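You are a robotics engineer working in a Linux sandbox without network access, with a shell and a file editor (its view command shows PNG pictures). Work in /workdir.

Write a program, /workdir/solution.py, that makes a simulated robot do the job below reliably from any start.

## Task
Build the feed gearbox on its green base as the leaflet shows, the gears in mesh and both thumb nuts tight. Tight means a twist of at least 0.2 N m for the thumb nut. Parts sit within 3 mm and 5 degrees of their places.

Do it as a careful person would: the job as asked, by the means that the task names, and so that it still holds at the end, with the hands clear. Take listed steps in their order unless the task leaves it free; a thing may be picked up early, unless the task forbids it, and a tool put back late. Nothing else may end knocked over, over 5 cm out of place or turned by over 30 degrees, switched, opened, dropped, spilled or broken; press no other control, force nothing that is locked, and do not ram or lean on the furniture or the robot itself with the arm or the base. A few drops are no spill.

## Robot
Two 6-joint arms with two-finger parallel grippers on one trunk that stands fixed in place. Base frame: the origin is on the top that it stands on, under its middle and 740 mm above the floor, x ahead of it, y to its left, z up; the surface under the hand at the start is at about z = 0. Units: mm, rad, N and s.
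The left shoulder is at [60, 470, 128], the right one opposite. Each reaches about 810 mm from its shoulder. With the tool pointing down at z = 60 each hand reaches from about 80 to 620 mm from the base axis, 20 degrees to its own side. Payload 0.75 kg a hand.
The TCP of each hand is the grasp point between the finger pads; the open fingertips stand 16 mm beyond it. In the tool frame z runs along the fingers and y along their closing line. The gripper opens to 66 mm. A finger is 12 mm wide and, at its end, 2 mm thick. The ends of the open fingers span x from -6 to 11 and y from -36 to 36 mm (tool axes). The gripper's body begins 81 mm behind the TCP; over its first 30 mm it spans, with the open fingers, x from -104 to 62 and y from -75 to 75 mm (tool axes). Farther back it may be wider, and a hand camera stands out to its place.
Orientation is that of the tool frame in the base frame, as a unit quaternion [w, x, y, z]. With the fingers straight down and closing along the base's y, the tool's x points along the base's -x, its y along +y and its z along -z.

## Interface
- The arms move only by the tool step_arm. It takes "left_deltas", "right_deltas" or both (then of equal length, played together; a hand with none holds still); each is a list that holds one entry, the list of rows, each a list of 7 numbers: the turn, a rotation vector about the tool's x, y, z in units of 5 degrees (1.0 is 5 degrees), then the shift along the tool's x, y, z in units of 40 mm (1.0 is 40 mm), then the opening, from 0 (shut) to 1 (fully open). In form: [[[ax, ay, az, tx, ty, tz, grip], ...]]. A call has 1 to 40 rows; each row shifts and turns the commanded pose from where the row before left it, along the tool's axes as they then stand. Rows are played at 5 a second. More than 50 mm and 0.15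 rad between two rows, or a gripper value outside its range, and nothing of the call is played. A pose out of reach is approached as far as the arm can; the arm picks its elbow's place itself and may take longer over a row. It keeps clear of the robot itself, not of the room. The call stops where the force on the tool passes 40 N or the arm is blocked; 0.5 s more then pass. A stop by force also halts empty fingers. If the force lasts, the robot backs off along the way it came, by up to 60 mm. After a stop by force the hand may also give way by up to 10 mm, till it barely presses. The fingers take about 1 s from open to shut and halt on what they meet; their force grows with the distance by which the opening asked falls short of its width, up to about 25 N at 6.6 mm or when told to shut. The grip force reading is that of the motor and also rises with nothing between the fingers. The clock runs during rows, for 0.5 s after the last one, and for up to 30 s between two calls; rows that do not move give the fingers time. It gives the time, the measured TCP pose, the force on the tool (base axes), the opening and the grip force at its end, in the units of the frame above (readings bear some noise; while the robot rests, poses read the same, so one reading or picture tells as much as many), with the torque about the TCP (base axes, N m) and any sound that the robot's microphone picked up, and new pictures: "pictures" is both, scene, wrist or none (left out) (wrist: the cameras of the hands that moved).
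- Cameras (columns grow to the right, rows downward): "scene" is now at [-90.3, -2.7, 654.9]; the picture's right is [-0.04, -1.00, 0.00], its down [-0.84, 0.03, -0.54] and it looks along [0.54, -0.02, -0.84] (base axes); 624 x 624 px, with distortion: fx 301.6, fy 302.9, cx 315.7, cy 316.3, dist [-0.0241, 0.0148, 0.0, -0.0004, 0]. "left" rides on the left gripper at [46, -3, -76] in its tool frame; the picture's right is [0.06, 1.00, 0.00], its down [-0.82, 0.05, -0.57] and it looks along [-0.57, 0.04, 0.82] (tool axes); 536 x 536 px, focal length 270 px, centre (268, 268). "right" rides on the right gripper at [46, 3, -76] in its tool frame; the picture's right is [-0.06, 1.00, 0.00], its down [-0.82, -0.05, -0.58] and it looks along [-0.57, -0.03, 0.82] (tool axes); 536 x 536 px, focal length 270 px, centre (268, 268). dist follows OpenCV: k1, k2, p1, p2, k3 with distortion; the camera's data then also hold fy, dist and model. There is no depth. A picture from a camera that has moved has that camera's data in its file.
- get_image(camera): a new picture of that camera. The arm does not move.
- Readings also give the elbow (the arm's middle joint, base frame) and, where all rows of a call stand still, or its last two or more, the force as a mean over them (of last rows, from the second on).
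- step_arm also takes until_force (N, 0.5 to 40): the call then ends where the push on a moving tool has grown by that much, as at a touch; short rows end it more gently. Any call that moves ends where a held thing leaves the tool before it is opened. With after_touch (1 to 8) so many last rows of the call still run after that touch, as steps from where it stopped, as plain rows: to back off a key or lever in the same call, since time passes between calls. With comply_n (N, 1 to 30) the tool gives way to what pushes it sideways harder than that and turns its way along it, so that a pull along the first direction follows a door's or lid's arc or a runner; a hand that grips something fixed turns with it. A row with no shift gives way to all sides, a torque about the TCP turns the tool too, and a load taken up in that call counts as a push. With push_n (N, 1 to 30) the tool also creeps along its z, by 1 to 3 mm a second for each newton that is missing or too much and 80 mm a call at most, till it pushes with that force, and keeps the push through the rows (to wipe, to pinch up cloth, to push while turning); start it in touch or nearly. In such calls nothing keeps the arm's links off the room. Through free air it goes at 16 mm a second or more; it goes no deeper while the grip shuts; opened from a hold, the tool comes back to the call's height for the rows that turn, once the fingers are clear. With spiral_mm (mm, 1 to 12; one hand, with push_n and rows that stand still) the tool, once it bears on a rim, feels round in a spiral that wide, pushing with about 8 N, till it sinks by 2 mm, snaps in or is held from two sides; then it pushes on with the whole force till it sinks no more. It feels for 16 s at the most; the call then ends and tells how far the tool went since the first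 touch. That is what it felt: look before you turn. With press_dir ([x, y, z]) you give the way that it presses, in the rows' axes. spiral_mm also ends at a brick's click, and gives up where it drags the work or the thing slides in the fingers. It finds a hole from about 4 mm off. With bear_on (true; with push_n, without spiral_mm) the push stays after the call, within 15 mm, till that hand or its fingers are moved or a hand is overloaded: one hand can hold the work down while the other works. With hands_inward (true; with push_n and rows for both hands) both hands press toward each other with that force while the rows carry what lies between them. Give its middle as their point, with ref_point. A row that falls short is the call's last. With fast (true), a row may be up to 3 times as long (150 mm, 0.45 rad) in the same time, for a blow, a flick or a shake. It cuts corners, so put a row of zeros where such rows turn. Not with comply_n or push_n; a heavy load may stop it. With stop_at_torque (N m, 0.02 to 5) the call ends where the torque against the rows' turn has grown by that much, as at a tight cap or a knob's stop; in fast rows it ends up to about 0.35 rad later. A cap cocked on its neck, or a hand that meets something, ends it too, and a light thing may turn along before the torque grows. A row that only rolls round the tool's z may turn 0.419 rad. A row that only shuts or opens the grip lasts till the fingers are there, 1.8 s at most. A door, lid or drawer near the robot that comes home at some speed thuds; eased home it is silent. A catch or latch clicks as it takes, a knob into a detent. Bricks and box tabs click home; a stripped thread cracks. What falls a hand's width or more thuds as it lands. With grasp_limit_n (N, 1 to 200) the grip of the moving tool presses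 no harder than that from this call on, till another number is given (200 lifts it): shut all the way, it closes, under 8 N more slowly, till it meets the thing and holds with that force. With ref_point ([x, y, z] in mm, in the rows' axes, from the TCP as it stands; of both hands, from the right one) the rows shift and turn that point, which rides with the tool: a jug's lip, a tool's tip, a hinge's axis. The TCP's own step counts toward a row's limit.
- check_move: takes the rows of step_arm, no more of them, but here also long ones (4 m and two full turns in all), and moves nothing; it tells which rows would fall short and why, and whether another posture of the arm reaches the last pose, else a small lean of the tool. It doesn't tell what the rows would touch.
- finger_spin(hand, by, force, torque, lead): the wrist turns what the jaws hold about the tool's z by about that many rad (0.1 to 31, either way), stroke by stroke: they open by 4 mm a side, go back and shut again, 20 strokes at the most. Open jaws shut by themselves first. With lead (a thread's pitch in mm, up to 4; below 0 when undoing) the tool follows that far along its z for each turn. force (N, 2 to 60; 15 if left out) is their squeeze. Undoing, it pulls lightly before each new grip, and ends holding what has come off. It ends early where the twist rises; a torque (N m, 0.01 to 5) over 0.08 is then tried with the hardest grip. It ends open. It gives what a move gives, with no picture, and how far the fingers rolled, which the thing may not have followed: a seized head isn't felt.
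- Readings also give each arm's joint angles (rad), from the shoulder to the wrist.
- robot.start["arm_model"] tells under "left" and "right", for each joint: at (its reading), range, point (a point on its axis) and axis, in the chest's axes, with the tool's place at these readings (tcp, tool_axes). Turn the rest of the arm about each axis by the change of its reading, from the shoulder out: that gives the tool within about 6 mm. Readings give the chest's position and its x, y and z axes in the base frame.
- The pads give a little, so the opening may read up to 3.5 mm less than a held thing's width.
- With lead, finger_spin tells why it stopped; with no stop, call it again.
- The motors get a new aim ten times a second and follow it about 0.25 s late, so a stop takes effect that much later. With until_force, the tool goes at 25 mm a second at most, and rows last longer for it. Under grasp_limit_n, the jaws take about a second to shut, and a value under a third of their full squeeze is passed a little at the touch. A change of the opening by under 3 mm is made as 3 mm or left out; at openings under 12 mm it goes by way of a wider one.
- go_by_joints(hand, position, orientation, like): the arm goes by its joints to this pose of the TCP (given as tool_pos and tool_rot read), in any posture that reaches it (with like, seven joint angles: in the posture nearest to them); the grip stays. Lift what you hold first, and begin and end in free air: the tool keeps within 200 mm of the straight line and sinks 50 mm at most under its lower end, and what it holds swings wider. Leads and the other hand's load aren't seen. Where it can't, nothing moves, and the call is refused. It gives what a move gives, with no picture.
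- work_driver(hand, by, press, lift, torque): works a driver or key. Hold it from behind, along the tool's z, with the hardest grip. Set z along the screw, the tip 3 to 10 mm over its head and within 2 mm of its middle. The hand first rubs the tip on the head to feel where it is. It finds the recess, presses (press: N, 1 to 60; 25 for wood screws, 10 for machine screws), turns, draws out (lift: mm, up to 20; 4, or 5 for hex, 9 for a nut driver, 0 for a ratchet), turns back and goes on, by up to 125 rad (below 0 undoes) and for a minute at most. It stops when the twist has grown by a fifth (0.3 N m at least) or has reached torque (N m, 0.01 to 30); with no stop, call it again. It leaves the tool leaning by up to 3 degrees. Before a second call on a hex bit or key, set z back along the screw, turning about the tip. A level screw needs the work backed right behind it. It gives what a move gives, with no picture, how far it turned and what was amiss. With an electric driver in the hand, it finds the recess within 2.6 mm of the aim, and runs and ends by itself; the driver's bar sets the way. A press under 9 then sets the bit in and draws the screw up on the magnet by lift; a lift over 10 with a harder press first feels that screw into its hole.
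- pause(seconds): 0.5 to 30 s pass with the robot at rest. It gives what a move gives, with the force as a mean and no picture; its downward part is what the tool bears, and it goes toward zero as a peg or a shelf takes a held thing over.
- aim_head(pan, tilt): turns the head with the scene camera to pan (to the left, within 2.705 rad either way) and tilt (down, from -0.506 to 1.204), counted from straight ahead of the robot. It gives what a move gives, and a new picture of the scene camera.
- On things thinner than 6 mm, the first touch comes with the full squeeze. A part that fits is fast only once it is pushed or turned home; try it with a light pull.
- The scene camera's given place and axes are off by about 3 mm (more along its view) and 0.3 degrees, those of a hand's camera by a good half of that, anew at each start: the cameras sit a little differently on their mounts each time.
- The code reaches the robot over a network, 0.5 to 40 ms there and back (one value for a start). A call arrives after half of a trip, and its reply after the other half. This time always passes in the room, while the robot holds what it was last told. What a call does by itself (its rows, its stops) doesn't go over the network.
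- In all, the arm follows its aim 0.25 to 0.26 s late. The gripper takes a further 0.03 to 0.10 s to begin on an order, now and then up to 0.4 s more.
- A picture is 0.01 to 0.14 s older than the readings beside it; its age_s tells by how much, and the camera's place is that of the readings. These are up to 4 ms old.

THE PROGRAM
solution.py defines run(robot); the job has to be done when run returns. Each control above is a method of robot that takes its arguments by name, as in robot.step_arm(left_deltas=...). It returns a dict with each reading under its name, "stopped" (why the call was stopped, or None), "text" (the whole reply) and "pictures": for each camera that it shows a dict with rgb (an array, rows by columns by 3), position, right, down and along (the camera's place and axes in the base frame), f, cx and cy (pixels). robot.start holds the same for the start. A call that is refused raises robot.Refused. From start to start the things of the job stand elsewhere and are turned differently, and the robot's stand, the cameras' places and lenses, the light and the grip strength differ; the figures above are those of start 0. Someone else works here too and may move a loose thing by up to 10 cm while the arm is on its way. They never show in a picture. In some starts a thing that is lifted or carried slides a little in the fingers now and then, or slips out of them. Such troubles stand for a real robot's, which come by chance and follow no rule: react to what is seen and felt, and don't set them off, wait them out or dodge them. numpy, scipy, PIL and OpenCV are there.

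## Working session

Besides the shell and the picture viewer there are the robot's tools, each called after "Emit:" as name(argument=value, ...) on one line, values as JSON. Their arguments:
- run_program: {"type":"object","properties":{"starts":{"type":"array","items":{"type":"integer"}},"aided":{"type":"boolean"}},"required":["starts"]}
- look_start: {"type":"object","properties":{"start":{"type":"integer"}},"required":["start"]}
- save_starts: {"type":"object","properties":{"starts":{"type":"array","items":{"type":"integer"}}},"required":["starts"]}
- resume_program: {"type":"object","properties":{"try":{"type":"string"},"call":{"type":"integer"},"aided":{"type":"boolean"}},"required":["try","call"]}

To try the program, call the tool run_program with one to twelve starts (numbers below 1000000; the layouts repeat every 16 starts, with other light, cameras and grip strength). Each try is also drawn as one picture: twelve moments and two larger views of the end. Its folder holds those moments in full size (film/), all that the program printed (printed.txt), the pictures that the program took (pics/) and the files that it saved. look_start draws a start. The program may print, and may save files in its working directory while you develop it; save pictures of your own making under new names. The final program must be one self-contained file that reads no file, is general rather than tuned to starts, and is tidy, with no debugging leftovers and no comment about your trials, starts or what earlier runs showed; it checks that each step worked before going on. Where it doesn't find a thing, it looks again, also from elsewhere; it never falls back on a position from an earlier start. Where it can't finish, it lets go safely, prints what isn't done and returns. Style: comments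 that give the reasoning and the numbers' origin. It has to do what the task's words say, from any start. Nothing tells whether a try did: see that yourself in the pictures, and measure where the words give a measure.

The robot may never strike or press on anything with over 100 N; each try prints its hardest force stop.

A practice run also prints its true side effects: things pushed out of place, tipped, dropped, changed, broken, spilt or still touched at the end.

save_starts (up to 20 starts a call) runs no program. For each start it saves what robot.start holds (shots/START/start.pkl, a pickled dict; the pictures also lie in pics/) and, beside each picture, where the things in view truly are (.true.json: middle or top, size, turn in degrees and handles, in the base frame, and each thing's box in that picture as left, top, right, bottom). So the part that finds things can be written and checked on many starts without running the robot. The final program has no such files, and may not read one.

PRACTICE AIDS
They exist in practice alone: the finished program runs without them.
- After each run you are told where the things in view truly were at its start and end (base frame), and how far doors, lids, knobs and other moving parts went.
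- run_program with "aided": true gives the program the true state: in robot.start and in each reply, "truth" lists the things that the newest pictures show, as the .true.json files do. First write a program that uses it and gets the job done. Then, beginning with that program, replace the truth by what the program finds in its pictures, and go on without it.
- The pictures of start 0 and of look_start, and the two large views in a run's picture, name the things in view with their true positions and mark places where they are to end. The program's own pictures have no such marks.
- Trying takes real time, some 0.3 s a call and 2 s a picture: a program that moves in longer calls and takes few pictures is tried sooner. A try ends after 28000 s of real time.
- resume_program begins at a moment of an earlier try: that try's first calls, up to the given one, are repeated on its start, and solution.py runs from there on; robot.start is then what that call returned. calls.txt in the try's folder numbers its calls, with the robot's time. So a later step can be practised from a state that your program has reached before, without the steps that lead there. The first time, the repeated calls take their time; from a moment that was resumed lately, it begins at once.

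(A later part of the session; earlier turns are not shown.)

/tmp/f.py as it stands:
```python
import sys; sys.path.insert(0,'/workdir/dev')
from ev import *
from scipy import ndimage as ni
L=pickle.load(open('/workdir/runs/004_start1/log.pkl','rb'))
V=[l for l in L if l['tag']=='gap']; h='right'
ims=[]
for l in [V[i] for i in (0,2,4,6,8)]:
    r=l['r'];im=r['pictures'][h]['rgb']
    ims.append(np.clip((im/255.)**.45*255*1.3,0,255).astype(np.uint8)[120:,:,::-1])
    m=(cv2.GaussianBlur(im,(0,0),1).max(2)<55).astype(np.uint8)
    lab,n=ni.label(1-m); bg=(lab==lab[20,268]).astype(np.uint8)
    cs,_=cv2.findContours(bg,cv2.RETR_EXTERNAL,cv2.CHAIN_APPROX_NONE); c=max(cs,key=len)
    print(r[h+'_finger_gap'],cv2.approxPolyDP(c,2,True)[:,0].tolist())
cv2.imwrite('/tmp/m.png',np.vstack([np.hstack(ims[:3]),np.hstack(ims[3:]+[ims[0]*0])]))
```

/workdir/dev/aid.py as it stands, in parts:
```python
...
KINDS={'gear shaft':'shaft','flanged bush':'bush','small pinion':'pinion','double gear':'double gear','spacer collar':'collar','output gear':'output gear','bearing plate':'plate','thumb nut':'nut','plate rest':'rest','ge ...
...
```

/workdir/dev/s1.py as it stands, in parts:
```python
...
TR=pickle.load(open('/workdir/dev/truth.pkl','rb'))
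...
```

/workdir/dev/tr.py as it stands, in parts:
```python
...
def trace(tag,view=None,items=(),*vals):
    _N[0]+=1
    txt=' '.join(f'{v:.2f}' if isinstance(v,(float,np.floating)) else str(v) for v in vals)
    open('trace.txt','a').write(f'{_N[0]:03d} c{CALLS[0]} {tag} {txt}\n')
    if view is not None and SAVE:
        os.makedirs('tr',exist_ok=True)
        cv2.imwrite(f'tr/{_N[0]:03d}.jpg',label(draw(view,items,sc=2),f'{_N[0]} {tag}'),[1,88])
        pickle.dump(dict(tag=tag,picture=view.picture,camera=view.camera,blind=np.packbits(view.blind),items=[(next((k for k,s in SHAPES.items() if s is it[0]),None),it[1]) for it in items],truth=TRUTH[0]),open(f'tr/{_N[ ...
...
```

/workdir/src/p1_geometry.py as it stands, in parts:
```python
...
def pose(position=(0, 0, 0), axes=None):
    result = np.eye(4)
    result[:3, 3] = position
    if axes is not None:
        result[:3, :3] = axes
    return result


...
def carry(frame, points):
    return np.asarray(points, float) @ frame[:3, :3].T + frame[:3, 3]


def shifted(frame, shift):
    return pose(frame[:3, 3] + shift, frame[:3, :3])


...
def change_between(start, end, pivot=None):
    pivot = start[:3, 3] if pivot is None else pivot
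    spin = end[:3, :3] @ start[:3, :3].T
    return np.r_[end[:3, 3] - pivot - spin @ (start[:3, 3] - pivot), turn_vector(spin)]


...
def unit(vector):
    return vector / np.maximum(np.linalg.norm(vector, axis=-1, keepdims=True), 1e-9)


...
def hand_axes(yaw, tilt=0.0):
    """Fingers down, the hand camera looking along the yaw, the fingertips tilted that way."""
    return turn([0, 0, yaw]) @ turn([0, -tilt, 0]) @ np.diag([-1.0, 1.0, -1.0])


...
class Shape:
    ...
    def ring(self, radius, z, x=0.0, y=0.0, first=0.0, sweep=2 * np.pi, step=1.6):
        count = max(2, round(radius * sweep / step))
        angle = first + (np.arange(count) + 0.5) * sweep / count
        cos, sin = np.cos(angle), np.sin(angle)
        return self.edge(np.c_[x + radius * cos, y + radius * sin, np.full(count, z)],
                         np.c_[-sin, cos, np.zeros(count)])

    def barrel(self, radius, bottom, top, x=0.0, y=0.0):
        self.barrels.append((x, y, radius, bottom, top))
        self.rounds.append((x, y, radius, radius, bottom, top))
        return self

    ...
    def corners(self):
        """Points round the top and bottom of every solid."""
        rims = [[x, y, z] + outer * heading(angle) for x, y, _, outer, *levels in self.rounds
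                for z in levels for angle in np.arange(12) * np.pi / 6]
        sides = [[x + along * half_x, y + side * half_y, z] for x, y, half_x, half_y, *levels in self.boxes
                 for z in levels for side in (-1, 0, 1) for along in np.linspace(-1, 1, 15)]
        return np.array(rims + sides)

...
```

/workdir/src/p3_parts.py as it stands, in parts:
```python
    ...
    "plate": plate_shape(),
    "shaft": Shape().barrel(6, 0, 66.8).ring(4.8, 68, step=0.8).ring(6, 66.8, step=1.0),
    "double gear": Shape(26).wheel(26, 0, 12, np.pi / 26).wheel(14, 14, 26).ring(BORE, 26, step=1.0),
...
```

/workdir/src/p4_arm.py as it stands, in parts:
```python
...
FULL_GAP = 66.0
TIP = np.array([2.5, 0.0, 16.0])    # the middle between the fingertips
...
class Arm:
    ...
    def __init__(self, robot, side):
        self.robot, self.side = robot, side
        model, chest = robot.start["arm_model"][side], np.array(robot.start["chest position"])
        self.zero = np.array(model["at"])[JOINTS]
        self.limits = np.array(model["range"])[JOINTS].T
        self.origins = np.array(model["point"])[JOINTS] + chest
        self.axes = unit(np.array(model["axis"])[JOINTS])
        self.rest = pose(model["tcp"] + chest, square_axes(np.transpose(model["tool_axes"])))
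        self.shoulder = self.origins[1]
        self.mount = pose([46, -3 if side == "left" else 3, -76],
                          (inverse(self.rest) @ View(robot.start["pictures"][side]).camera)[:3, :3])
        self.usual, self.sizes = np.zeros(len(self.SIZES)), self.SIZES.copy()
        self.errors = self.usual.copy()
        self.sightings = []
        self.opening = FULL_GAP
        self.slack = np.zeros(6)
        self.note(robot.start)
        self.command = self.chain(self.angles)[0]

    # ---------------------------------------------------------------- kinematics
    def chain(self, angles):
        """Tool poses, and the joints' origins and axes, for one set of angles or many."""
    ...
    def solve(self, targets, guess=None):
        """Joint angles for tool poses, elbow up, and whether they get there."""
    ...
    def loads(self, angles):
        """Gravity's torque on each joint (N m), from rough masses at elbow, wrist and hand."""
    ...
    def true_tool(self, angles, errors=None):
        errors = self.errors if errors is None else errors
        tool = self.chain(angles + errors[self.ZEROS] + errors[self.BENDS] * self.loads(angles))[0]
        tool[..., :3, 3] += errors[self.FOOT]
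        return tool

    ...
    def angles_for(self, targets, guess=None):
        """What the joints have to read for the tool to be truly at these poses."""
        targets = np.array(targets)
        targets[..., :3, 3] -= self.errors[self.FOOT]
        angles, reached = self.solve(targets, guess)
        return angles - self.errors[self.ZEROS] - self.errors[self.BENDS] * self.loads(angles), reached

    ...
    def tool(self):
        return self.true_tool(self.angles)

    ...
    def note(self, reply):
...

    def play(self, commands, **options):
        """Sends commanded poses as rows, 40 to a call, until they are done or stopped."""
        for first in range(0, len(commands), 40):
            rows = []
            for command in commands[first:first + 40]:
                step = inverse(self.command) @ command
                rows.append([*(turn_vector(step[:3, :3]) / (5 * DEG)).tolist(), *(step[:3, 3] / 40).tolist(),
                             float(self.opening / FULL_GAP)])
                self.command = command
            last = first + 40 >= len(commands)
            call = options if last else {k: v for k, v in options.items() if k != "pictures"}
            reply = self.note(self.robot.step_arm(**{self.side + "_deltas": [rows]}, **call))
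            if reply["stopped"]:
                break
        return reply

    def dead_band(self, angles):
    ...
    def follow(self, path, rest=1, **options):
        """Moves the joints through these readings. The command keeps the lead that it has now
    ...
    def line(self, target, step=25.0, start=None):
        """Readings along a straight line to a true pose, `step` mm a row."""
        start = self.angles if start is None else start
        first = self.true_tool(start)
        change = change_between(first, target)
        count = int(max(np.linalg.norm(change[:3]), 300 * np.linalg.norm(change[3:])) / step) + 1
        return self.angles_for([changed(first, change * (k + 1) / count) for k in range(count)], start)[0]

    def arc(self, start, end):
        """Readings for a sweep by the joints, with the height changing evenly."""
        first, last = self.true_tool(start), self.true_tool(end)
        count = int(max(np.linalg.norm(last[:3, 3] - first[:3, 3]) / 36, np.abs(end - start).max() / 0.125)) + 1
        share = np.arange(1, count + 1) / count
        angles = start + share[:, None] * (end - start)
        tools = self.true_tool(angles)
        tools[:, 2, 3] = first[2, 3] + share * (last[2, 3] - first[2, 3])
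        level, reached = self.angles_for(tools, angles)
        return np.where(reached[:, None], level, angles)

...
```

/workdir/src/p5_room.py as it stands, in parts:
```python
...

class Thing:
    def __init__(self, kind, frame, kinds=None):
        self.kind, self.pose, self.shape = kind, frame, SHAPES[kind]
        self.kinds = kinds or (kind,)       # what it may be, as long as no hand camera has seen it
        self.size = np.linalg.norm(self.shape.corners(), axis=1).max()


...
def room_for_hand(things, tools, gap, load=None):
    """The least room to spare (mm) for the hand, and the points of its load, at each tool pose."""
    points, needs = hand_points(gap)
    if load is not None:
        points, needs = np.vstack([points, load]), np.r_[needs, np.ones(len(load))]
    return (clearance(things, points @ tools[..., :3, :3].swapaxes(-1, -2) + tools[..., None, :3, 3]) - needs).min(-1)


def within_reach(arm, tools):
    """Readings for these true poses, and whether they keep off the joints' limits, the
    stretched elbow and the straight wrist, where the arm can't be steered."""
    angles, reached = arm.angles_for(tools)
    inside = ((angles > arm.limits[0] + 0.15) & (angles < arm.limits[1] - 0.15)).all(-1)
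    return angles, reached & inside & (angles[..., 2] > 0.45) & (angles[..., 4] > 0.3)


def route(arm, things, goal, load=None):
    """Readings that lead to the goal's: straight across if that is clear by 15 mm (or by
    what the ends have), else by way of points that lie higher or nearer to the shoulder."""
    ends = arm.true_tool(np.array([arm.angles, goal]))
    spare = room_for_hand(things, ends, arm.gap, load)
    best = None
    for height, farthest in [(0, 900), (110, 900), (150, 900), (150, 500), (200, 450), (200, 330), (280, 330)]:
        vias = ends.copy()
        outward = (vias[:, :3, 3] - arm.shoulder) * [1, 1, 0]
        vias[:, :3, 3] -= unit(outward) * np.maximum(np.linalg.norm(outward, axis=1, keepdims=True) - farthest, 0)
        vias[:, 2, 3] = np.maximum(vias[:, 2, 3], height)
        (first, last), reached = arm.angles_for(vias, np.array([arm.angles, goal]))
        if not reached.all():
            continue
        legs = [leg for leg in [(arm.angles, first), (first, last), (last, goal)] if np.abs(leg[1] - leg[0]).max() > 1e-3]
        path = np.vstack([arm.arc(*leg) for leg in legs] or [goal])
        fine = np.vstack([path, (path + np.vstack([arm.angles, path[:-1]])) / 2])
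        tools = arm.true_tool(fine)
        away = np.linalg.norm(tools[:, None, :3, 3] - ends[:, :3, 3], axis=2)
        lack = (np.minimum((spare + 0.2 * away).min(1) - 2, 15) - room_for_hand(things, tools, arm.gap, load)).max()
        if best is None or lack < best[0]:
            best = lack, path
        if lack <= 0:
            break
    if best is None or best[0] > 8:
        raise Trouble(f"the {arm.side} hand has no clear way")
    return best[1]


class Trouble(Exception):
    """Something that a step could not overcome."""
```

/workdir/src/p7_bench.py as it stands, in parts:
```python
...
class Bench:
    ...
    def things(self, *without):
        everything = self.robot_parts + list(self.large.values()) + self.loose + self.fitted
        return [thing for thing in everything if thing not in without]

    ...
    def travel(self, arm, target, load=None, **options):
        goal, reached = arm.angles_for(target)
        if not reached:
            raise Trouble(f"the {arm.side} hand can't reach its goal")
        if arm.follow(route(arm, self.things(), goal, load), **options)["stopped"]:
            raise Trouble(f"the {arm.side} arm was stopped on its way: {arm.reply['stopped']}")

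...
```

```bash
cd /workdir; cat src/p6_survey.py src/p7_bench.py
```

```text
# ======================================================================================
# The survey: the head camera's picture, redrawn as a chart of the table from above.
# It tells where things are within about 5 mm; the hand cameras then identify and measure.
# ======================================================================================

class Chart:
    CELL, LEVEL = 2.0, 12.0                 # mm a cell; the height at which it is true to scale
    CORNER, CELLS = np.array([-60.0, -560.0]), (560, 350)   # the area that the hands reach

    def __init__(self, view):
        self.view = view
        cells = np.stack(np.meshgrid(np.arange(self.CELLS[1]), np.arange(self.CELLS[0])), -1)
        logs = np.log(cv2.GaussianBlur(view.rgb, (0, 0), 0.7) + 6)
        # The palest seventh of the picture is the white wall and the leaflet: that sets white.
        logs -= np.median(logs[logs.min(2) > np.percentile(logs.min(2), 85)], 0)
        red, green, blue = cv2.split(view.sample(logs, view.project(self.place(cells))))
        # Against white, the table reads about 0.22 red, 0.4 yellow and -0.4 bright; the pale
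        # boards 0.1, 0.2 and -0.1; steel and paper 0 and 0; the base -0.33 red.
        self.red, self.yellow, self.bright = red - green, green - blue, green
        self.free = np.uint8(view.shows(view.project(self.place(cells))))

    def place(self, cells):
        flat = self.CORNER + self.CELL * np.asarray(cells)
        return np.concatenate([flat, np.full(flat.shape[:-1] + (1,), self.LEVEL)], -1)

    def cell(self, points):
        """The cells in which points of any height appear."""
        return (self.view.on_level(self.view.project(points), self.LEVEL)[..., :2] - self.CORNER) / self.CELL

    def raised(self, cell, height):
        return self.view.on_level(self.view.project(self.place(cell)), height)

    def strike(self, thing):
        """Takes what a known thing covers out of the search."""
        cells = self.cell(carry(thing.pose, thing.shape.corners()))
        hull = cv2.convexHull(np.clip(cells, -2000, 2000).astype(np.int32))
        cv2.polylines(cv2.fillConvexPoly(self.free, hull, 0), [hull], True, 0, 5)

    def best_box(self, feature, length, width, height, yaws, sides=(0, 1, 2, 3)):
        """The rectangle whose inside outdoes the strips along these sides by most: (contrast, pose)."""
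        feature = cv2.resize(np.where(self.free, feature, np.median(feature)).astype(np.float32), None,
                             fx=0.5, fy=0.5, interpolation=cv2.INTER_AREA)
        long, wide, strip, best = round(length / 4), round(width / 4), 3, (-np.inf, None)
        for yaw in yaws:
            matrix = cv2.getRotationMatrix2D((feature.shape[1] / 2, feature.shape[0] / 2), yaw / DEG, 1)
            matrix[:, 2] += 170 - np.array(feature.shape[::-1]) / 2
            turned = cv2.warpAffine(feature, matrix, (340, 340), borderValue=float(np.median(feature)))
            ends, flanks = cv2.blur(turned, (strip, wide)), cv2.blur(turned, (long, strip))
            strips = [np.roll(flanks, (wide + strip) // 2 + 1, 0), np.roll(ends, (long + strip) // 2 + 1, 1),
                      np.roll(ends, -((long + strip) // 2 + 1), 1), np.roll(flanks, -((wide + strip) // 2 + 1), 0)]
            strips = np.array([strips[side] for side in sides])
            contrast = cv2.blur(turned, (long, wide)) - (strips.max(0) + strips.mean(0)) / 2
            y, x = np.unravel_index(contrast.argmax(), contrast.shape)
            if contrast[y, x] > best[0]:
                cell = 2 * cv2.invertAffineTransform(matrix) @ [x, y, 1] + 0.5
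                best = contrast[y, x], upright(self.raised(cell, height) * [1, 1, 0], yaw)
        return best

    def spots(self, feature, radius, least):
        """Cells at which a disc of this radius outdoes its surround, as (contrast, cell), best first."""
        distance = np.hypot(*np.mgrid[-22:23, -22:23]) * self.CELL
        disc, ring = distance < radius, (distance > radius + 5) & (distance < radius + 13)
        contrast = cv2.filter2D(np.float32(feature * self.free), -1, disc / disc.sum() - ring / ring.sum())
        peaks = np.argwhere((contrast == ndimage.maximum_filter(contrast, int(radius) + 3)) & (contrast > least))
        return sorted(((contrast[y, x], np.array([x, y])) for y, x in peaks), key=lambda spot: -spot[0])

    def ground(self, layer):
        """What the table would read without the small parts: its median over 110 mm."""
        usual = np.median(layer[self.free > 0])
        levels = np.uint8(ramp(np.where(self.free, layer, usual), -2, 1) * 255)
        return np.maximum(cv2.medianBlur(levels, 55) / 85 - 2, usual - 0.1)

    def find_large(self, kind):
        """The rough pose of the base, the leaflet, the plate, the rack or the board, or None."""
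        neutral = ramp(np.abs(self.red) + np.abs(self.yellow), 0.3, 0.08) * ramp(self.bright, -0.9, -0.6)
        pale = np.clip(self.bright - self.yellow - self.red, -1.1, -0.25)
        half_turn = np.arange(-180, 0, 4) * DEG
        search, least = {
            "base": ((ramp(self.red, 0, -0.2), 220, 90, 15, half_turn), 0.4),
            "leaflet": ((neutral, 420, 24, 0, np.arange(-140, -38, 3) * DEG, (0, 1, 2)), 0.3),
            "plate": ((neutral, 214, 40, 27, half_turn), 0.35),
            "board": ((pale, 210, 150, 10, half_turn), 0.2),
            "rack": ((pale, 170, 120, 18, half_turn), 0.15)}[kind]
        contrast, frame = self.best_box(*search)
        if contrast < least:
            return None
        return frame @ pose([0, -12 * (kind == "leaflet"), REST_TOP * (kind == "plate")])

    def measure(self, kind, rough):
        return self.view.locate(SHAPES[kind], rough, spread([6, 6, 0.1], [0.05, 0.05, 3]), 12,
                                np.array([-2, 0, 2]) * DEG, reaches=(2, 1.5, 1.5))

    def yellowest(self, points):
        cells = np.clip(self.cell(points).astype(int), 0, np.array(self.CELLS[::-1]) - 1)
        return ndimage.maximum_filter(cv2.blur(self.yellow, (3, 3)), 7)[cells[:, 1], cells[:, 0]].mean()

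    def find_small(self):
        """Spots that may be small parts, as (the kinds that it may be, likeliest first; cell)."""
        red, yellow, bright = (layer - self.ground(layer) for layer in (self.red, self.yellow, self.bright))
        steel = np.maximum(ramp(self.yellow + self.red, 0.16, 0.06), ramp(bright, -0.4, -0.8))
        found = []
        for kinds, feature, radius, least in [
                (("collar",), ramp(red - np.maximum(yellow, 0) / 2, 0.05, 0.25), 9, 0.3),
                (("pinion", "bush"), ramp(yellow, 0.1, 0.45), 12, 0.25),
                (("output gear", "double gear"), steel, 26, 0.6),
                (("nut", "shaft"), steel, 12, 0.4)]:
            for _, cell in self.spots(feature, radius, least):
                if all(np.linalg.norm(cell - other) * self.CELL > (34 if "gear" in names[0] else 20)
                       for names, other in found):
                    found.append((kinds, cell))
        # Of the two large wheels the double gear is the brighter, though glare can deceive.
        wheels = [k for k, (kinds, _) in enumerate(found) if "gear" in kinds[0]]
        shine = cv2.blur(self.bright, (17, 17))
        if wheels:
            brightest = max(wheels, key=lambda k: shine[tuple(found[k][1][::-1])])
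            found[brightest] = found[brightest][0][::-1], found[brightest][1]
        return found


def ramp(values, zero, one):
    return np.clip((values - zero) / (one - zero), 0, 1)


# ======================================================================================
# The bench: both arms, and all that is known about the things on the table.
# ======================================================================================

class Bench:
    def __init__(self, robot):
        self.robot = robot
        self.arms = [Arm(robot, "left"), Arm(robot, "right")]
        self.robot_parts = [Thing("pole", pose())] + [Thing("foot", pose(arm.shoulder * [1, 1, 0])) for arm in self.arms]
        self.large = {}         # base, leaflet, rack, board, the plate and its rest
        self.loose = []         # small parts that are not built in
        self.fitted = []        # parts on the base
        self.slots = list(SLOTS)    # places in the rack that have not been found empty
        self.identified = []    # loose parts that a hand camera has seen, and spots where it saw none

    @property
    def base(self):
        return self.large["base"]

    def things(self, *without):
        everything = self.robot_parts + list(self.large.values()) + self.loose + self.fitted
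        return [thing for thing in everything if thing not in without]

    def near(self, point, *without):
        """The things about a point that may hide edges, as (shape, pose)."""
        return [(thing.shape, thing.pose) for thing in self.things(*without, *self.robot_parts)
                if np.linalg.norm(thing.pose[:3, 3] - point) < 140]

    def travel(self, arm, target, load=None, **options):
        goal, reached = arm.angles_for(target)
        if not reached:
            raise Trouble(f"the {arm.side} hand can't reach its goal")
        if arm.follow(route(arm, self.things(), goal, load), **options)["stopped"]:
            raise Trouble(f"the {arm.side} arm was stopped on its way: {arm.reply['stopped']}")

    def park(self, arm):
        """Folds the arm ahead of its own foot, clear of the other arm and the head camera's view."""
        berth, here = (pose(arm.shoulder * [1, 1, 0] + 230 * heading(bearing) + 215 * UP, hand_axes(bearing))
                       for bearing in (0.0, arm.bearing(arm.tool[:3, 3])))
        if np.linalg.norm(arm.tool[:3, 3] - berth[:3, 3]) > 60:
            # Before the first survey nothing is known, so the hand draws in before it swings.
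            for target in [berth] if self.large else [here, berth]:
                self.travel(arm, target)

    # ---------------------------------------------------------------- the survey

    def survey(self, pan=0.0, tilt=1.0):
        """Looks over the whole table and renews what is known about everything not built in."""
        for arm in self.arms:
            self.park(arm)
        chart = Chart(View(self.robot.aim_head(pan=pan, tilt=tilt)["pictures"]["scene"]))
        for thing in self.robot_parts:
            chart.strike(thing)
        for kind in ("leaflet", "base", "plate"):
            if kind != "plate" or all(thing.kind != "plate" for thing in self.fitted):
                self.renew(chart, kind)
            if kind in self.large:
                chart.strike(self.large[kind])
        if "plate" in self.large and self.large["plate"].pose[2, 3] > REST_TOP - 5:
            self.large["rest"] = Thing("rest", self.large["plate"].pose @ pose([0, 0, -REST_TOP]))
        bare = chart.free.copy()
        for kind in ("board", "rack"):
            self.renew(chart, kind)
            if kind in self.large:
                chart.strike(self.large[kind])
        chart.free = bare
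        rack = self.large.get("rack")
        self.loose = [Thing(kind, rack.pose @ pose(place)) for kind, place in self.slots if rack]
        for thing in self.loose + self.fitted:
            chart.strike(thing)
        for kinds, cell in chart.find_small():
            self.loose += self.interpret(chart, kinds, cell)

    def renew(self, chart, kind):
        """Keeps a large thing's pose while its edges are still there, else searches for it."""
        known = self.large.get(kind)
        if known:
            check = chart.measure(kind, known.pose)
            if check.score > 0.6 * known.score:
                return
        rough = chart.find_large(kind)
        if rough is None:
            return
        sighting = chart.measure(kind, rough)
        either = [sighting.pose, sighting.pose @ upright([0, 0, 0], np.pi)]
        # The base's yellow label and the rack's brass bushes tell which way round they stand.
        marks = {"base": LABEL, "rack": [place for name, place in SLOTS if name == "bush"]}.get(kind)
        if known or marks is None:
            frame = min(either, key=lambda f: abs(wrap(yaw_of(f) - yaw_of(known.pose if known else rough))))
        else:
            frame = max(either, key=lambda f: chart.yellowest(carry(f, marks)))
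        if not known or sighting.score > check.score + 0.1:
            self.large[kind] = Thing(kind, frame)
            self.large[kind].score = sighting.score

    def interpret(self, chart, kinds, cell):
        """The thing that a spot of the chart stands for, if any."""
        middle = SHAPES[kinds[0]].corners()[:, 2].max() * 0.6
        level = self.support(chart.raised(cell, middle))
        place = chart.raised(cell, level + middle) - middle * UP
        for thing in self.identified:
            if np.linalg.norm(chart.cell(carry(thing.pose, [0, 0, middle])) - cell) * chart.CELL < 12:
                return [thing] if thing.kinds else []
        return [Thing(kinds[0], pose(place), kinds)]

    def support(self, point, margin=0.0):
        """The height of what a small part at this point would stand on."""
        for kind, top in [("base", BASE_TOP), ("rack", RACK_TOP), ("board", BOARD_TOP)]:
            if kind in self.large:
                thing = self.large[kind]
                if thing.shape.distance(carry(inverse(thing.pose), [[point[0], point[1], top / 2]]))[0] < margin:
                    return top
        return 0.0

    # ---------------------------------------------------------------- calibration

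    def calibrate(self, arm, wanted=6):
        """The readings are off by degrees, mostly through the joints' zeros. Pictures of the
        base from postures as unlike as possible tell those errors; the fingers tell the mount's."""
        centre = carry(self.base.pose, [0, 0, BASE_TOP])
        mounts, taken = [], []
        for _ in range(2 * wanted):
            # The first pictures are taken from afar, where the errors can't make the hand touch.
            far = len(arm.sightings) < 2
            tools = np.array([aimed(arm, centre, arm.bearing(centre) + yaw * DEG, tilt * DEG, distance)
                              for yaw in range(-120, 121, 15) for tilt in (-15, 0, 15, 30)
                              for distance in ([320, 360] if far else [230, 270])])
            angles, good = within_reach(arm, tools)
            good &= room_for_hand(self.things(), tools, FULL_GAP) > (30 if far else 20)
            # The fingers hide least of the base where it lies across the picture.
            merit = np.abs(tools[:, :3, 1] @ self.base.pose[:3, 0]) * (2 if far else 0.3)
            if taken:
                merit += np.linalg.norm((angles[:, None] - taken) * [1, 2, 2, 1, 1, 0.5], axis=2).min(1)
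            choice = np.where(good, merit, -1).argmax()
            if not good[choice]:
                break
            self.travel(arm, tools[choice], pictures="wrist")
            taken.append(angles[choice])
            view = arm.look()
            change, score = arm.check_mount(view)
            mounts += [change] if score > 0.5 else []
            starts = [self.base.pose, Chart(view).find_large("base")]
            sighting = max((view.fit(self.base.shape, upright(start[:3, 3] + lift * UP, self.base_yaw(start)),
                                     spread(40, 8), reaches=(12, 9, 6, 4, 3, 2, 1.5, 1.5))
                            for start in starts if start is not None for lift in (-12, 0, 12)), key=lambda s: s.score)
            trace(f"calibrate {arm.side}", view, [(self.base.shape, sighting.pose)], sighting.score,
                  change_between(self.base.pose, sighting.pose) * [1, 1, 1, 57, 57, 57], change[:3], score)
            if sighting.score > 0.55:
                arm.learn(view, sighting, self.base.pose, spread(0.1, 0.02))
            if len(arm.sightings) == wanted:
                break
        if len(arm.sightings) < 3 or not mounts:
            raise Trouble(f"the {arm.side} hand's camera could not make out the base")
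        arm.set_mount(np.median(mounts, 0))
        self.park(arm)

    def base_yaw(self, frame):
        return yaw_of(self.base.pose) + wrap(yaw_of(frame) - yaw_of(self.base.pose), np.pi)


def aimed(arm, point, yaw, tilt, distance):
    """A tool pose whose camera sees the point at this distance, in the strip of its picture
    that the fingers leave free, which lies 12 degrees from the tool's axis."""
    axes = hand_axes(yaw, tilt)
    return pose(point - axes @ (arm.mount[:3, 3] + distance * np.array([-np.sin(0.21), 0, np.cos(0.21)])), axes)
```

```bash
cd /workdir; for f in lib aid tr s1 fake dry mont; do echo "## $f"; cat dev/$f.py; done; echo; cat solution.py; cat /tmp/r3.py
```

```text
## lib
import glob,pickle,json,sys,os,time
for _f in sorted(glob.glob('/workdir/src/p*.py')): exec(compile(open(_f).read(),_f,'exec'))
np.set_printoptions(precision=2,suppress=True,linewidth=170)
def draw(view,items,centre=None,half=100,sc=3,gamma=.7,flip=True):
    im=np.clip((view.rgb[...,::-1]/255.)**gamma*270,0,255).astype(np.uint8)
    im=cv2.resize(im,None,fx=sc,fy=sc,interpolation=cv2.INTER_CUBIC); 
    cols=[(255,0,255),(0,255,0),(255,255,0),(0,0,255)]
    for k,it in enumerate(items):
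        sh,fr=it[:2]; P,T=view.visible_edges(sh,fr,it[2] if len(it)>2 else ())
        for u in (view.project(carry(fr,P))+.5)*sc-.5: cv2.circle(im,(int(round(u[0])),int(round(u[1]))),1+(sc>3),cols[k%4],-1)
    if centre is not None:
        u=np.clip(view.project(np.array(centre,float)),half,view.size-half).astype(int); im=im[(u[1]-half)*sc:(u[1]+half)*sc,(u[0]-half)*sc:(u[0]+half)*sc]
    return im[::-1,::-1].copy() if flip else im
def sheet(ims,cols,out='/tmp/m.png'):
    ims=list(ims)
    while len(ims)%cols: ims.append(ims[0]*0)
    cv2.imwrite(out,np.vstack([np.hstack(ims[i:i+cols]) for i in range(0,len(ims),cols)]))
def label(im,t,y=14): cv2.putText(im,t,(3,y),0,.5,(0,0,0),3); cv2.putText(im,t,(3,y),0,.5,(0,255,255),1); return im
def q2R(q): return Rotation.from_quat([q[1],q[2],q[3],q[0]]).as_matrix()
def rectify(v,F,z,half,res=8,gamma=.7):
    g=(np.arange(int(2*half*res))+.5)/res-half
    X,Y=np.meshgrid(g,-g); P=np.stack([X,Y,np.full_like(X,z)],-1)
    u=v.project(carry(F,P)).astype(np.float32)
    im=cv2.remap(v.rgb,u,None,cv2.INTER_CUBIC)
    return np.clip((np.clip(im[...,::-1],0,255)/255.)**gamma*270,0,255).astype(np.uint8)
## aid
# development helpers: things from the true state
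KINDS={'gear shaft':'shaft','flanged bush':'bush','small pinion':'pinion','double gear':'double gear','spacer collar':'collar','output gear':'output gear','bearing plate':'plate','thumb nut':'nut','plate rest':'rest','gear board':'board','gearbox base':'base','shaft board':'rack','leaflet':'leaflet'}
def true_frame(t):
    F=upright([*t['centre'][:2],t['foot_top_z'][0]],t['yaw']*DEG)
    if t['name']=='leaflet': F=F@pose([0,-96.5,0])
    return F
def truth_list(r):
    t=r['truth']; return t['things'] if isinstance(t,dict) else t
## tr
# development tracing (stripped from the final build)
_N=[0];LOG=[];_T0=time.time();SAVE=True
def trace(tag,view=None,items=(),*vals):
    _N[0]+=1
    txt=' '.join(f'{v:.2f}' if isinstance(v,(float,np.floating)) else str(v) for v in vals)
    open('trace.txt','a').write(f'{_N[0]:03d} c{CALLS[0]} {tag} {txt}\n')
    if view is not None and SAVE:
        os.makedirs('tr',exist_ok=True)
        cv2.imwrite(f'tr/{_N[0]:03d}.jpg',label(draw(view,items,sc=2),f'{_N[0]} {tag}'),[1,88])
        pickle.dump(dict(tag=tag,picture=view.picture,camera=view.camera,blind=np.packbits(view.blind),items=[(next((k for k,s in SHAPES.items() if s is it[0]),None),it[1]) for it in items],truth=TRUTH[0]),open(f'tr/{_N[0]:03d}.pkl','wb'))
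CALLS=[0];TRUTH=[None]
class Spy:
    def __init__(s,robot): s._r=robot;s.start=robot.start;s.Refused=robot.Refused
    def __getattr__(s,n):
        f=getattr(s._r,n)
        def g(**k):
            r=f(**k);CALLS[0]+=1
            if r.get('truth'): TRUTH[0]=r['truth']
            return r
        return g
def loadtr(f):
    d=pickle.load(open(f,'rb'));v=View(d['picture'],d['camera']);v.blind=np.unpackbits(d['blind'])[:v.blind.size].reshape(v.blind.shape)>0;return v,d
## s1
exec(open('/workdir/dev/lib.py').read());exec(open('/workdir/dev/aid.py').read())
TR=pickle.load(open('/workdir/dev/truth.pkl','rb'))
for i,xy in[(0,(130,100)),(3,(230,0)),(6,(230,-100))]: TR[i].append(dict(name='gearbox base',centre=[*xy,35],yaw=-90,foot_top_z=[0,69]))
def SV(i): return pickle.load(open(glob.glob(f'/workdir/runs/00[89]_start{i+16}/survey.pkl')[0],'rb'))
## fake
exec(open('/workdir/dev/s1.py').read());exec(open('/workdir/dev/tr.py').read());SAVE=False
def bench(i):
    sv=SV(i)
    class R:
        start=sv[0]
        def aim_head(pan,tilt): return sv[1]
    b=Bench(R)
    for a in b.arms: a.note(sv[1])
    b.survey(); return b
## dry
exec(open('/workdir/dev/s1.py').read());exec(open('/workdir/dev/tr.py').read());SAVE=False
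for i in range(16):
    sv=SV(i)
    class R:
        start=sv[0]
        def aim_head(pan,tilt): return sv[1]
    b=Bench(R)
    for a in b.arms: a.note(sv[1])
    b.survey()
    from collections import Counter
    print(i,dict(Counter(t.kind for t in b.loose)),{k:round(yaw_of(t.pose)/DEG) for k,t in b.large.items()})
## mont
import sys,cv2,numpy as np
# usage: mont.py out cols scale rot files...
out,cols,sc,rot=sys.argv[1],int(sys.argv[2]),float(sys.argv[3]),int(sys.argv[4])
ims=[]
for f in sys.argv[5:]:
    im=cv2.imread(f)
    if rot: im=im[::-1,::-1].copy()
    im=cv2.resize(im,None,fx=sc,fy=sc,interpolation=cv2.INTER_CUBIC if sc>1 else cv2.INTER_AREA)
    cv2.putText(im,f.split('/')[-1][:-4],(3,14),0,0.5,(0,255,255),1)
    ims.append(im)
H=max(i.shape[0] for i in ims);W=max(i.shape[1] for i in ims)
ims=[cv2.copyMakeBorder(i,0,H-i.shape[0],0,W-i.shape[1],0) for i in ims]
while len(ims)%cols: ims.append(np.zeros_like(ims[0]))
cv2.imwrite(out,np.vstack([np.hstack(ims[i:i+cols]) for i in range(0,len(ims),cols)]))

for f in('lib','aid','tr'): exec(open(f'/workdir/dev/{f}.py').read())
def run(robot):
    robot=Spy(robot);b=Bench(robot);b.survey();data=[]
    a=b.arms[0]
    def rec(tag):
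        data.append(dict(tag=tag,angles=a.angles,cmd=a.command,r={k:v for k,v in a.reply.items() if k not in('pictures',)}))
    T0=pose(a.shoulder*[1,1,0]+400*heading(.15)+90*UP,hand_axes(.15))
    b.travel(a,T0);rec('travel')
    a.note(robot.go_by_joints(hand='left',position=T0[:3,3].tolist(),orientation=np.roll(Rotation.from_matrix(T0[:3,:3]).as_quat(),1).tolist()));a.command=T0;rec('joints')
    for k in range(6): a.play([a.command]);rec('zero1')
    for k in range(4): a.play([a.command]*5);rec('zero5')
    for k in range(10): a.play([a.command@pose([0,0,1.5])]);rec('z')
    for k in range(8): a.play([a.command@pose([0,0,.3*(j+1)]) for j in range(5)]);rec('z5')
    for k in range(8): a.play([a.command@upright([0,0,0],.005)]);rec('roll')
    for k in range(8): a.play([a.command@pose([0,0,1.5])],until_force=10);rec('zuf')
    for k in range(8): a.play([a.command@pose([0,0,-1.5])]+[a.command@pose([0,0,-1.5])]*3);rec('zup')
    pickle.dump(dict(data=data,start=robot.start),open('fr.pkl','wb'))
exec(open('/workdir/dev/lib.py').read())
d=pickle.load(open('/workdir/runs/011_start27/fail.pkl','rb'))
class R: start=d['start']
a=Arm(R,d['side']);a.errors=d['errors'];a.angles=d['angles'];g=d['goal'];th=[Thing(*t) for t in d['things']]
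print(a.angles,g,a.tool[:3,3],a.true_tool(g)[:3,3],room_for_hand(th,a.true_tool(np.array([a.angles,g])),66))
print(a.angles_for(a.true_tool(np.array([a.angles,g])),np.array([a.angles,g])))
D=pickle.load(open('/workdir/runs/011_start27/fr.pkl','rb'))['data']
for lo in(0,66):
  for p,e in list(zip(D,D[1:]))[lo:lo+11]:
    f=lambda x:np.round(x*1e3,1)
    if e['tag']=='small': print('plan',f(e['plan']-p['angles']),'got',f(e['angles']-p['angles']),'lag',f(e['cmd']-e['angles']))
    else: print(e['tag'],' '*38,f(e['angles']-p['angles']),'lag',f(e['cmd']-e['angles']))
```

View /workdir/start0/pics/000_scene.png

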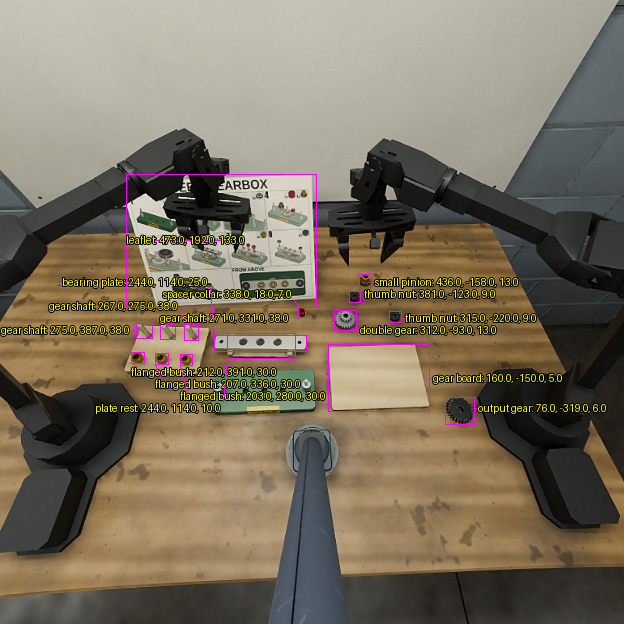

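```bash
cd /workdir; cat > /tmp/r5.py <<'E'
exec(open('/workdir/dev/lib.py').read())
d=pickle.load(open('/workdir/runs/011_start27/fail.pkl','rb'))
class R: start=d['start']
a=Arm(R,d['side']);a.errors=d['errors'];a.angles=d['angles'];g=d['goal'];th=[Thing(*t) for t in d['things']]
print(a.limits)
path=a.arc(a.angles,g);T=a.true_tool(path)
for t in th:
    r=room_for_hand([t],T,66)
    if r.min()<20: print(t.kind,t.pose[:3,3],r)
print(T[:,:3,3])
print(a.angles_for(a.true_tool(np.array([a.angles,g])),np.array([a.angles,g])))
E
python3 /tmp/r5.py; python3 - <<'E'
exec(open('/workdir/dev/s1.py').read())
for i in range(16):
    print(i,' '.join(f"{KINDS[t['name']][:4]}({t['centre'][0]:.0f},{t['centre'][1]:.0f}{','+str(int(t['yaw'])) if KINDS[t['name']] in('plate','rack','board','leaflet') else ''})" for t in TR[i] if KINDS[t['name']] not in('bush','shaft','rest')), 'sh',[(int(t['centre'][0]),int(t['centre'][1])) for t in TR[i] if t['name']=='gear shaft'][:3])
E
```

```text
[[-3.05 -1.82  0.03 -3.05 -1.83 -3.05]
 [ 3.05  1.22  3.11  3.05  2.2   3.05]]
pole [0. 0. 0.] [32.   12.62  4.   15.5  17.35 13.29 24.91 26.03 18.64 19.05 25.59]
[[130.93  75.91 207.53]
 [135.45  57.93 201.58]
 [139.71  40.96 195.64]
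 [143.69  25.19 189.69]
 [147.35  10.81 183.74]
 [150.66  -2.03 177.8 ]
 [153.57 -13.16 171.85]
 [156.06 -22.43 165.9 ]
 [158.08 -29.71 159.95]
 [159.6  -34.9  154.  ]
 [160.59 -37.88 148.05]]
(array([[ 1.6 , -0.15,  1.85, -0.39,  1.09,  1.02],
       [ 1.53,  0.87,  0.54, -0.41,  1.95,  1.98]]), array([ True,  True]))
0 pini(436,-158) doub(312,-93) coll(338,18) outp(76,-319) plat(244,114,-93) nut(381,-123) nut(315,-220) leaf(473,192,-89) boar(160,-150,-90) rack(239,333,-94) base(130,100) sh [(275, 387), (271, 331), (267, 275)]
1 pini(315,-76) doub(87,-241) coll(201,-403) outp(384,-289) plat(359,88,-113) nut(280,-209) nut(246,-318) boar(271,-253,-92) base(230,0) rack(118,247,-63) sh [(120, 312), (146, 262), (172, 212)]
2 pini(161,-291) doub(219,-125) coll(401,-142) outp(274,-350) plat(344,99,-109) nut(293,-158) nut(93,25) boar(281,-154,-94) base(230,100) rack(296,341,-125) sh [(354, 368), (322, 323), (289, 277)]
3 pini(140,-341) doub(409,-342) coll(288,-288) outp(111,-239) plat(336,-12,-83) nut(322,-151) nut(420,-101) boar(256,-250,-91) rack(269,266,-59) base(230,0) sh [(267, 330), (296, 282), (325, 234)]
4 pini(193,-246) doub(407,-164) coll(94,-102) outp(393,-307) plat(383,56,-95) nut(274,-234) nut(186,-169) boar(260,-150,-90) base(230,100) rack(309,342,-70) leaf(560,185,-96) sh [(320, 406), (339, 353), (358, 300)]
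5 pini(374,204) doub(72,-327) coll(330,-269) outp(75,-113) plat(377,-6,-90) nut(448,-114) nut(418,-292) base(230,0) leaf(584,-52,-90) rack(261,271,-84) boar(260,-250,-90) sh [(288, 329), (293, 274), (298, 218)]
6 pini(263,-276) doub(166,-271) coll(211,-352) outp(239,-440) plat(343,-77,-80) nut(365,-302) nut(414,-484) boar(260,-350,-90) rack(293,159,-92) leaf(513,-155,-91) base(230,-100) sh [(327, 213), (325, 157), (323, 101)]
7 pini(423,-116) doub(209,-323) coll(230,-240) outp(388,-293) plat(346,8,-100) nut(379,-204) nut(370,-353) base(230,0) boar(260,-250,-90) rack(163,231,-115) sh [(215, 268), (192, 217), (168, 167)]
8 pini(26,-252) doub(107,-42) coll(286,-149) outp(396,-212) plat(355,65,-96) nut(372,-128) nut(388,-289) base(230,0) boar(238,-252,-91) rack(140,256,-78) sh [(160, 317), (172, 263), (184, 208)]
9 pini(391,-90) doub(187,-130) coll(436,-231) outp(107,-261) plat(359,68,-69) nut(168,-276) nut(403,-154) boar(269,-198,-90) leaf(596,87,-77) base(230,50) rack(140,281,-91) sh [(173, 337), (172, 281), (171, 225)]
10 pini(91,-264) doub(82,-169) coll(96,-44) outp(174,-341) plat(375,-2,-101) nut(420,-249) nut(460,-387) base(230,0) rack(332,222,-77) boar(260,-250,-90) sh [(350, 284), (363, 229), (376, 175)]
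11 pini(377,-232) doub(51,-224) coll(35,-154) outp(250,-275) plat(346,-6,-83) nut(427,-317) nut(247,-414) boar(260,-250,-90) base(230,0) rack(236,270,-103) sh [(280, 317), (267, 263), (254, 208)]
12 pini(384,-117) doub(265,-391) coll(279,-271) outp(83,-306) plat(355,38,-116) nut(439,-257) nut(283,-193) boar(316,-278,-103) base(230,0) rack(264,271,-67) sh [(271, 335), (293, 284), (315, 232)]
13 pini(401,-69) doub(406,-211) coll(25,-230) outp(120,-113) plat(379,109,-79) nut(266,-237) nut(137,-317) boar(270,-133,-92) base(230,100) rack(273,330,-89) sh [(304, 386), (305, 330), (306, 274)]
14 pini(473,-302) doub(315,-353) coll(375,-266) outp(10,-169) plat(352,-63,-112) nut(193,-474) nut(387,-326) leaf(573,-12,-103) boar(260,-350,-90) base(230,-100) rack(166,169,-94) sh [(202, 223), (198, 167), (195, 111)]
15 pini(367,73) doub(322,-144) coll(236,-395) outp(276,-258) plat(285,41,-91) nut(179,-195) nut(109,-140) leaf(527,29,-86) base(180,50) rack(266,285,-121) boar(128,-219,-92) sh [(322, 316), (293, 268), (264, 220)]
```

```bash
cd /workdir; python3 - <<'E'
import re
def sub(f,a,b):
    s=open(f).read(); assert s.count(a)==1,(f,a,s.count(a)); open(f,'w').write(s.replace(a,b))
# command bookkeeping
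sub('src/p4_arm.py','''        self.note(robot.start)
        self.command = self.chain(self.angles)[0]
''','''        self.part, self.hold = None, None   # the thing in the fingers, and its pose in the tool frame
        self.note(robot.start)
        self.guess_command()
''')
sub('src/p4_arm.py','''    def play(self, commands, **options):''','''    def guess_command(self):
        """After a stop or a push the commanded pose is not told: it lies above the reading by
        the sag of the soft joints, which is 2 mrad for each N m of gravity."""
        self.command = self.chain(self.angles - 0.002 * self.loads(self.angles) + self.slack)[0]

    def play(self, commands, **options):''')
sub('src/p4_arm.py','''            if reply["stopped"]:
                break
        return reply
''','''            if reply["stopped"] or "push_n" in options:
                self.guess_command()
                break
        return reply

    def grip(self, opening, **options):
        self.opening = min(opening, FULL_GAP)
        return self.play([self.command], **options)
''')
sub('src/p4_arm.py','''    def arc(self, start, end):''','''    def miss(self, target, point=TIP):
        """The change that would bring the tool to a true pose, at this point of the tool."""
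        return change_between(self.tool, target, carry(self.tool, point))

    def come_down(self, target, heights, point=TIP, within=1.0, **options):
        """Lowers the tool onto a true pose by way of these heights. The joints keep turning the
        same way, so that each step takes out what friction left over from the one before."""
        for height in heights:
            self.follow(self.line(shifted(target, height * UP), 8), **options)
        for _ in range(5):
            miss = self.miss(target, point)
            trace("  miss", None, (), miss * [1, 1, 1, 57, 57, 57])
            if self.reply["stopped"] or np.hypot(*miss[:2]) < within and abs(miss[2]) < 1.2:
                break
            self.follow(self.line(target, 8), **options)

    def arc(self, start, end):''')
sub('src/p3_parts.py','''Shape().barrel(6, 0, 66.8).ring(4.8, 68, step=0.8).ring(6, 66.8, step=1.0),''','''Shape().barrel(6, 0, 66.8).ring(4.8, 68, step=0.8).ring(6, 66.8, step=1.0).ring(6, 1.2, step=1.0),''')
s=open('src/p5_room.py').read()
i=s.index('def route(');j=s.index('class Trouble')
s=s[:i]+'''def route(arm, things, goal):
    """Readings that lead to the goal's: straight across if that is clear by 15 mm (or by what
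    the ends have), else by way of points higher up, nearer to the shoulder or farther from the pole."""
    both = np.array([arm.angles, goal])
    ends, gap = arm.true_tool(both), max(arm.gap, arm.opening)
    load = carry(arm.hold, arm.part.shape.corners()) if arm.part else None
    spare = room_for_hand(things, ends, gap, load)
    best = np.inf, None
    for ahead, (height, farthest) in itertools.product((0, 50, 110), DETOURS):
        vias = ends.copy()
        vias[:, 0, 3] += ahead
        outward = (vias[:, :3, 3] - arm.shoulder) * [1, 1, 0]
        vias[:, :3, 3] -= unit(outward) * np.maximum(np.linalg.norm(outward, axis=1, keepdims=True) - farthest, 0)
        vias[:, 2, 3] = np.maximum(vias[:, 2, 3], height)
        (first, last), reached = arm.angles_for(vias, both)
        if not reached.all():
            continue
        legs = [leg for leg in [(arm.angles, first), (first, last), (last, goal)] if np.abs(leg[1] - leg[0]).max() > 3e-3]
        path = np.vstack([arm.arc(*leg) for leg in legs] or [goal])
        tools = arm.true_tool(np.vstack([path, (path + np.vstack([arm.angles, path[:-1]])) / 2]))
        away = np.linalg.norm(tools[:, None, :3, 3] - ends[:, :3, 3], axis=2)
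        lack = (np.minimum((spare + 0.2 * away).min(1) - 2, 15) - room_for_hand(things, tools, gap, load)).max()
        best = min(best, (lack, path), key=lambda option: option[0])
        if lack <= 0:
            break
    if best[0] > 8:
        raise Trouble(f"the {arm.side} hand has no clear way")
    return best[1]


'''+s[j:]
s=s.replace('''class Thing:''','''# The least height of the TCP on a detour and its greatest distance from the shoulder, in mm.
DETOURS = [(0, 900), (120, 900), (160, 900), (160, 520), (210, 450), (210, 330), (280, 330)]


class Thing:''')
open('src/p5_room.py','w').write(s)
sub('src/p7_bench.py','def travel(self, arm, target, load=None, **options):','def travel(self, arm, target, **options):')
sub('src/p7_bench.py','route(arm, self.things(), goal, load)','route(arm, self.things(), goal)')
E
cat > src/p8_grips.py <<'E'


# ======================================================================================
# Grips: how the fingers stand to a part, chosen to suit both where it lies and where it goes.
# ======================================================================================

# Width between the pads, and the height on the part's axis of the pinch, which lies 6 mm
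# above the fingertips. Each height keeps the tips 2 to 3 mm over what lies below them.
GRIPS = {"shaft": (12, 50), "double gear": (31.5, 21), "pinion": (20, 21), "collar": (19, 9),
         "output gear": (55.5, 8.5), "plate": (36, 8), "bush": (23, 18), "nut": (27, 12.5)}
YAWS = np.arange(0, 360, 15) * DEG
TILTS = np.array([0, 10, -10, 20, -20, 30, -30, 40, -40]) * DEG
LOOK_HEIGHT = 50.0      # from so far above its grip the hand camera sees a part clear of the fingers


def pinch_point(kind):
    """The pads' middle lies 1.5 mm off the tool's axis, but a nut has to turn about that axis."""
    return np.array([0.0 if kind == "nut" else 1.5, 0.0, 10.0])


def grip_pose(kind, yaw, tilt):
    """The tool's pose in the part's frame."""
    axes = hand_axes(yaw, tilt)
    lowest_corner = 6 * np.cos(tilt) + 5 * abs(np.sin(tilt))
    return pose((GRIPS[kind][1] + max(lowest_corner - 6, 0)) * UP - axes @ pinch_point(kind), axes)


def yaws_for(kind):
    return np.array([0, np.pi]) if kind == "plate" else YAWS


def open_gap(kind, side_room):
    return min(GRIPS[kind][0] + 2 * side_room, FULL_GAP)


def ease(arm, things, tools, gap, rise):
    """How well the arm can work at each tool pose and up to `rise` mm above it: the room
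    to spare up to 8 mm, less a charge for awkward joints; minus infinity where it can't."""
    column = np.repeat(tools[:, None], 4, 1)
    column[..., 2, 3] += np.linspace(0, rise, 4)
    angles, good = within_reach(arm, column[:, [0, -1]])
    value = np.full(len(tools), -np.inf)
    good = good.all(1)
    if good.any():
        room = room_for_hand(things, column[good], gap)
        angles = angles[good]
        awkward = (0.4 * np.abs(angles[..., 5]) + 4 * np.maximum(np.abs(angles[..., 5]) - 2.3, 0)
                   + np.abs(angles[..., 3]) + 8 * np.maximum(0.8 - angles[..., 2], 0)).max(1)
        # The room under the fingertips is small by design, so it only has to be there.
        value[good] = np.where(room.min(1) > 0, np.minimum(room[:, 0], 2) + np.minimum(room[:, 1:].min(1), 8) - awkward,
                               -np.inf)
    return value
E
cat > /tmp/r6.py <<'E'
exec(open('/workdir/dev/fake.py').read())
d=pickle.load(open('/workdir/runs/011_start27/fail.pkl','rb'))
class R: start=d['start']
a=Arm(R,d['side']);a.errors=d['errors'];a.angles=d['angles'];g=d['goal'];th=[Thing(*t) for t in d['things']]
t=time.time();print(len(route(a,th,g)),time.time()-t)
D=pickle.load(open('/workdir/runs/012_start16/fr.pkl','rb')) if os.path.exists('/workdir/runs/012_start16/fr.pkl') else pickle.load(open(glob.glob('/workdir/runs/012*/fr.pkl')[0],'rb'))
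class R: start=D['start']
a=Arm(R,'left')
for e in D['data'][1::12]:
    print(e['tag'],(a.solve(e['cmd'],e['angles'])[0]-e['angles'])*1e3,-2*a.loads(e['angles']))
E
sed -i 's/^\(_N=\[0\]\)/\1/' dev/tr.py; python3 /tmp/r6.py
```

```text
16 0.182389497756958
joints [ -5.69 -11.1   -1.68   0.76   2.8   -4.17] [ -0.   -14.07  -8.21   0.     0.02  -0.  ]
z [-5.13 -6.54 -2.52  2.95 -0.78 -4.5 ] [ -0.   -14.04  -8.19  -0.     0.02  -0.  ]
z5 [-4.56 -4.6  -3.6   2.71  2.36 -3.97] [ -0.   -14.13  -7.99  -0.     0.01  -0.  ]
roll [-3.42 -9.13 -4.36  1.04  3.54 -1.92] [ -0.   -14.2   -7.89   0.     0.02  -0.  ]
zup [ -1.12 -15.47 -11.78  -1.95   2.96   1.73] [ -0.   -14.23  -7.72   0.     0.04  -0.  ]
```

```bash
cd /workdir; ls src; tail -5 src/p8_grips.py; grep -n "def come_down\|def guess_command\|def grip" src/p4_arm.py
```

```text
p1_geometry.py
p2_vision.py
p3_parts.py
p4_arm.py
p5_room.py
p6_survey.py
p7_bench.py
p8_grips.py
                   + np.abs(angles[..., 3]) + 8 * np.maximum(0.8 - angles[..., 2], 0)).max(1)
        # The room under the fingertips is small by design, so it only has to be there.
        value[good] = np.where(room.min(1) > 0, np.minimum(room[:, 0], 2) + np.minimum(room[:, 1:].min(1), 8) - awkward,
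                               -np.inf)
    return value
194:    def guess_command(self):
216:    def grip(self, opening, **options):
258:    def come_down(self, target, heights, point=TIP, within=1.0, **options):
```

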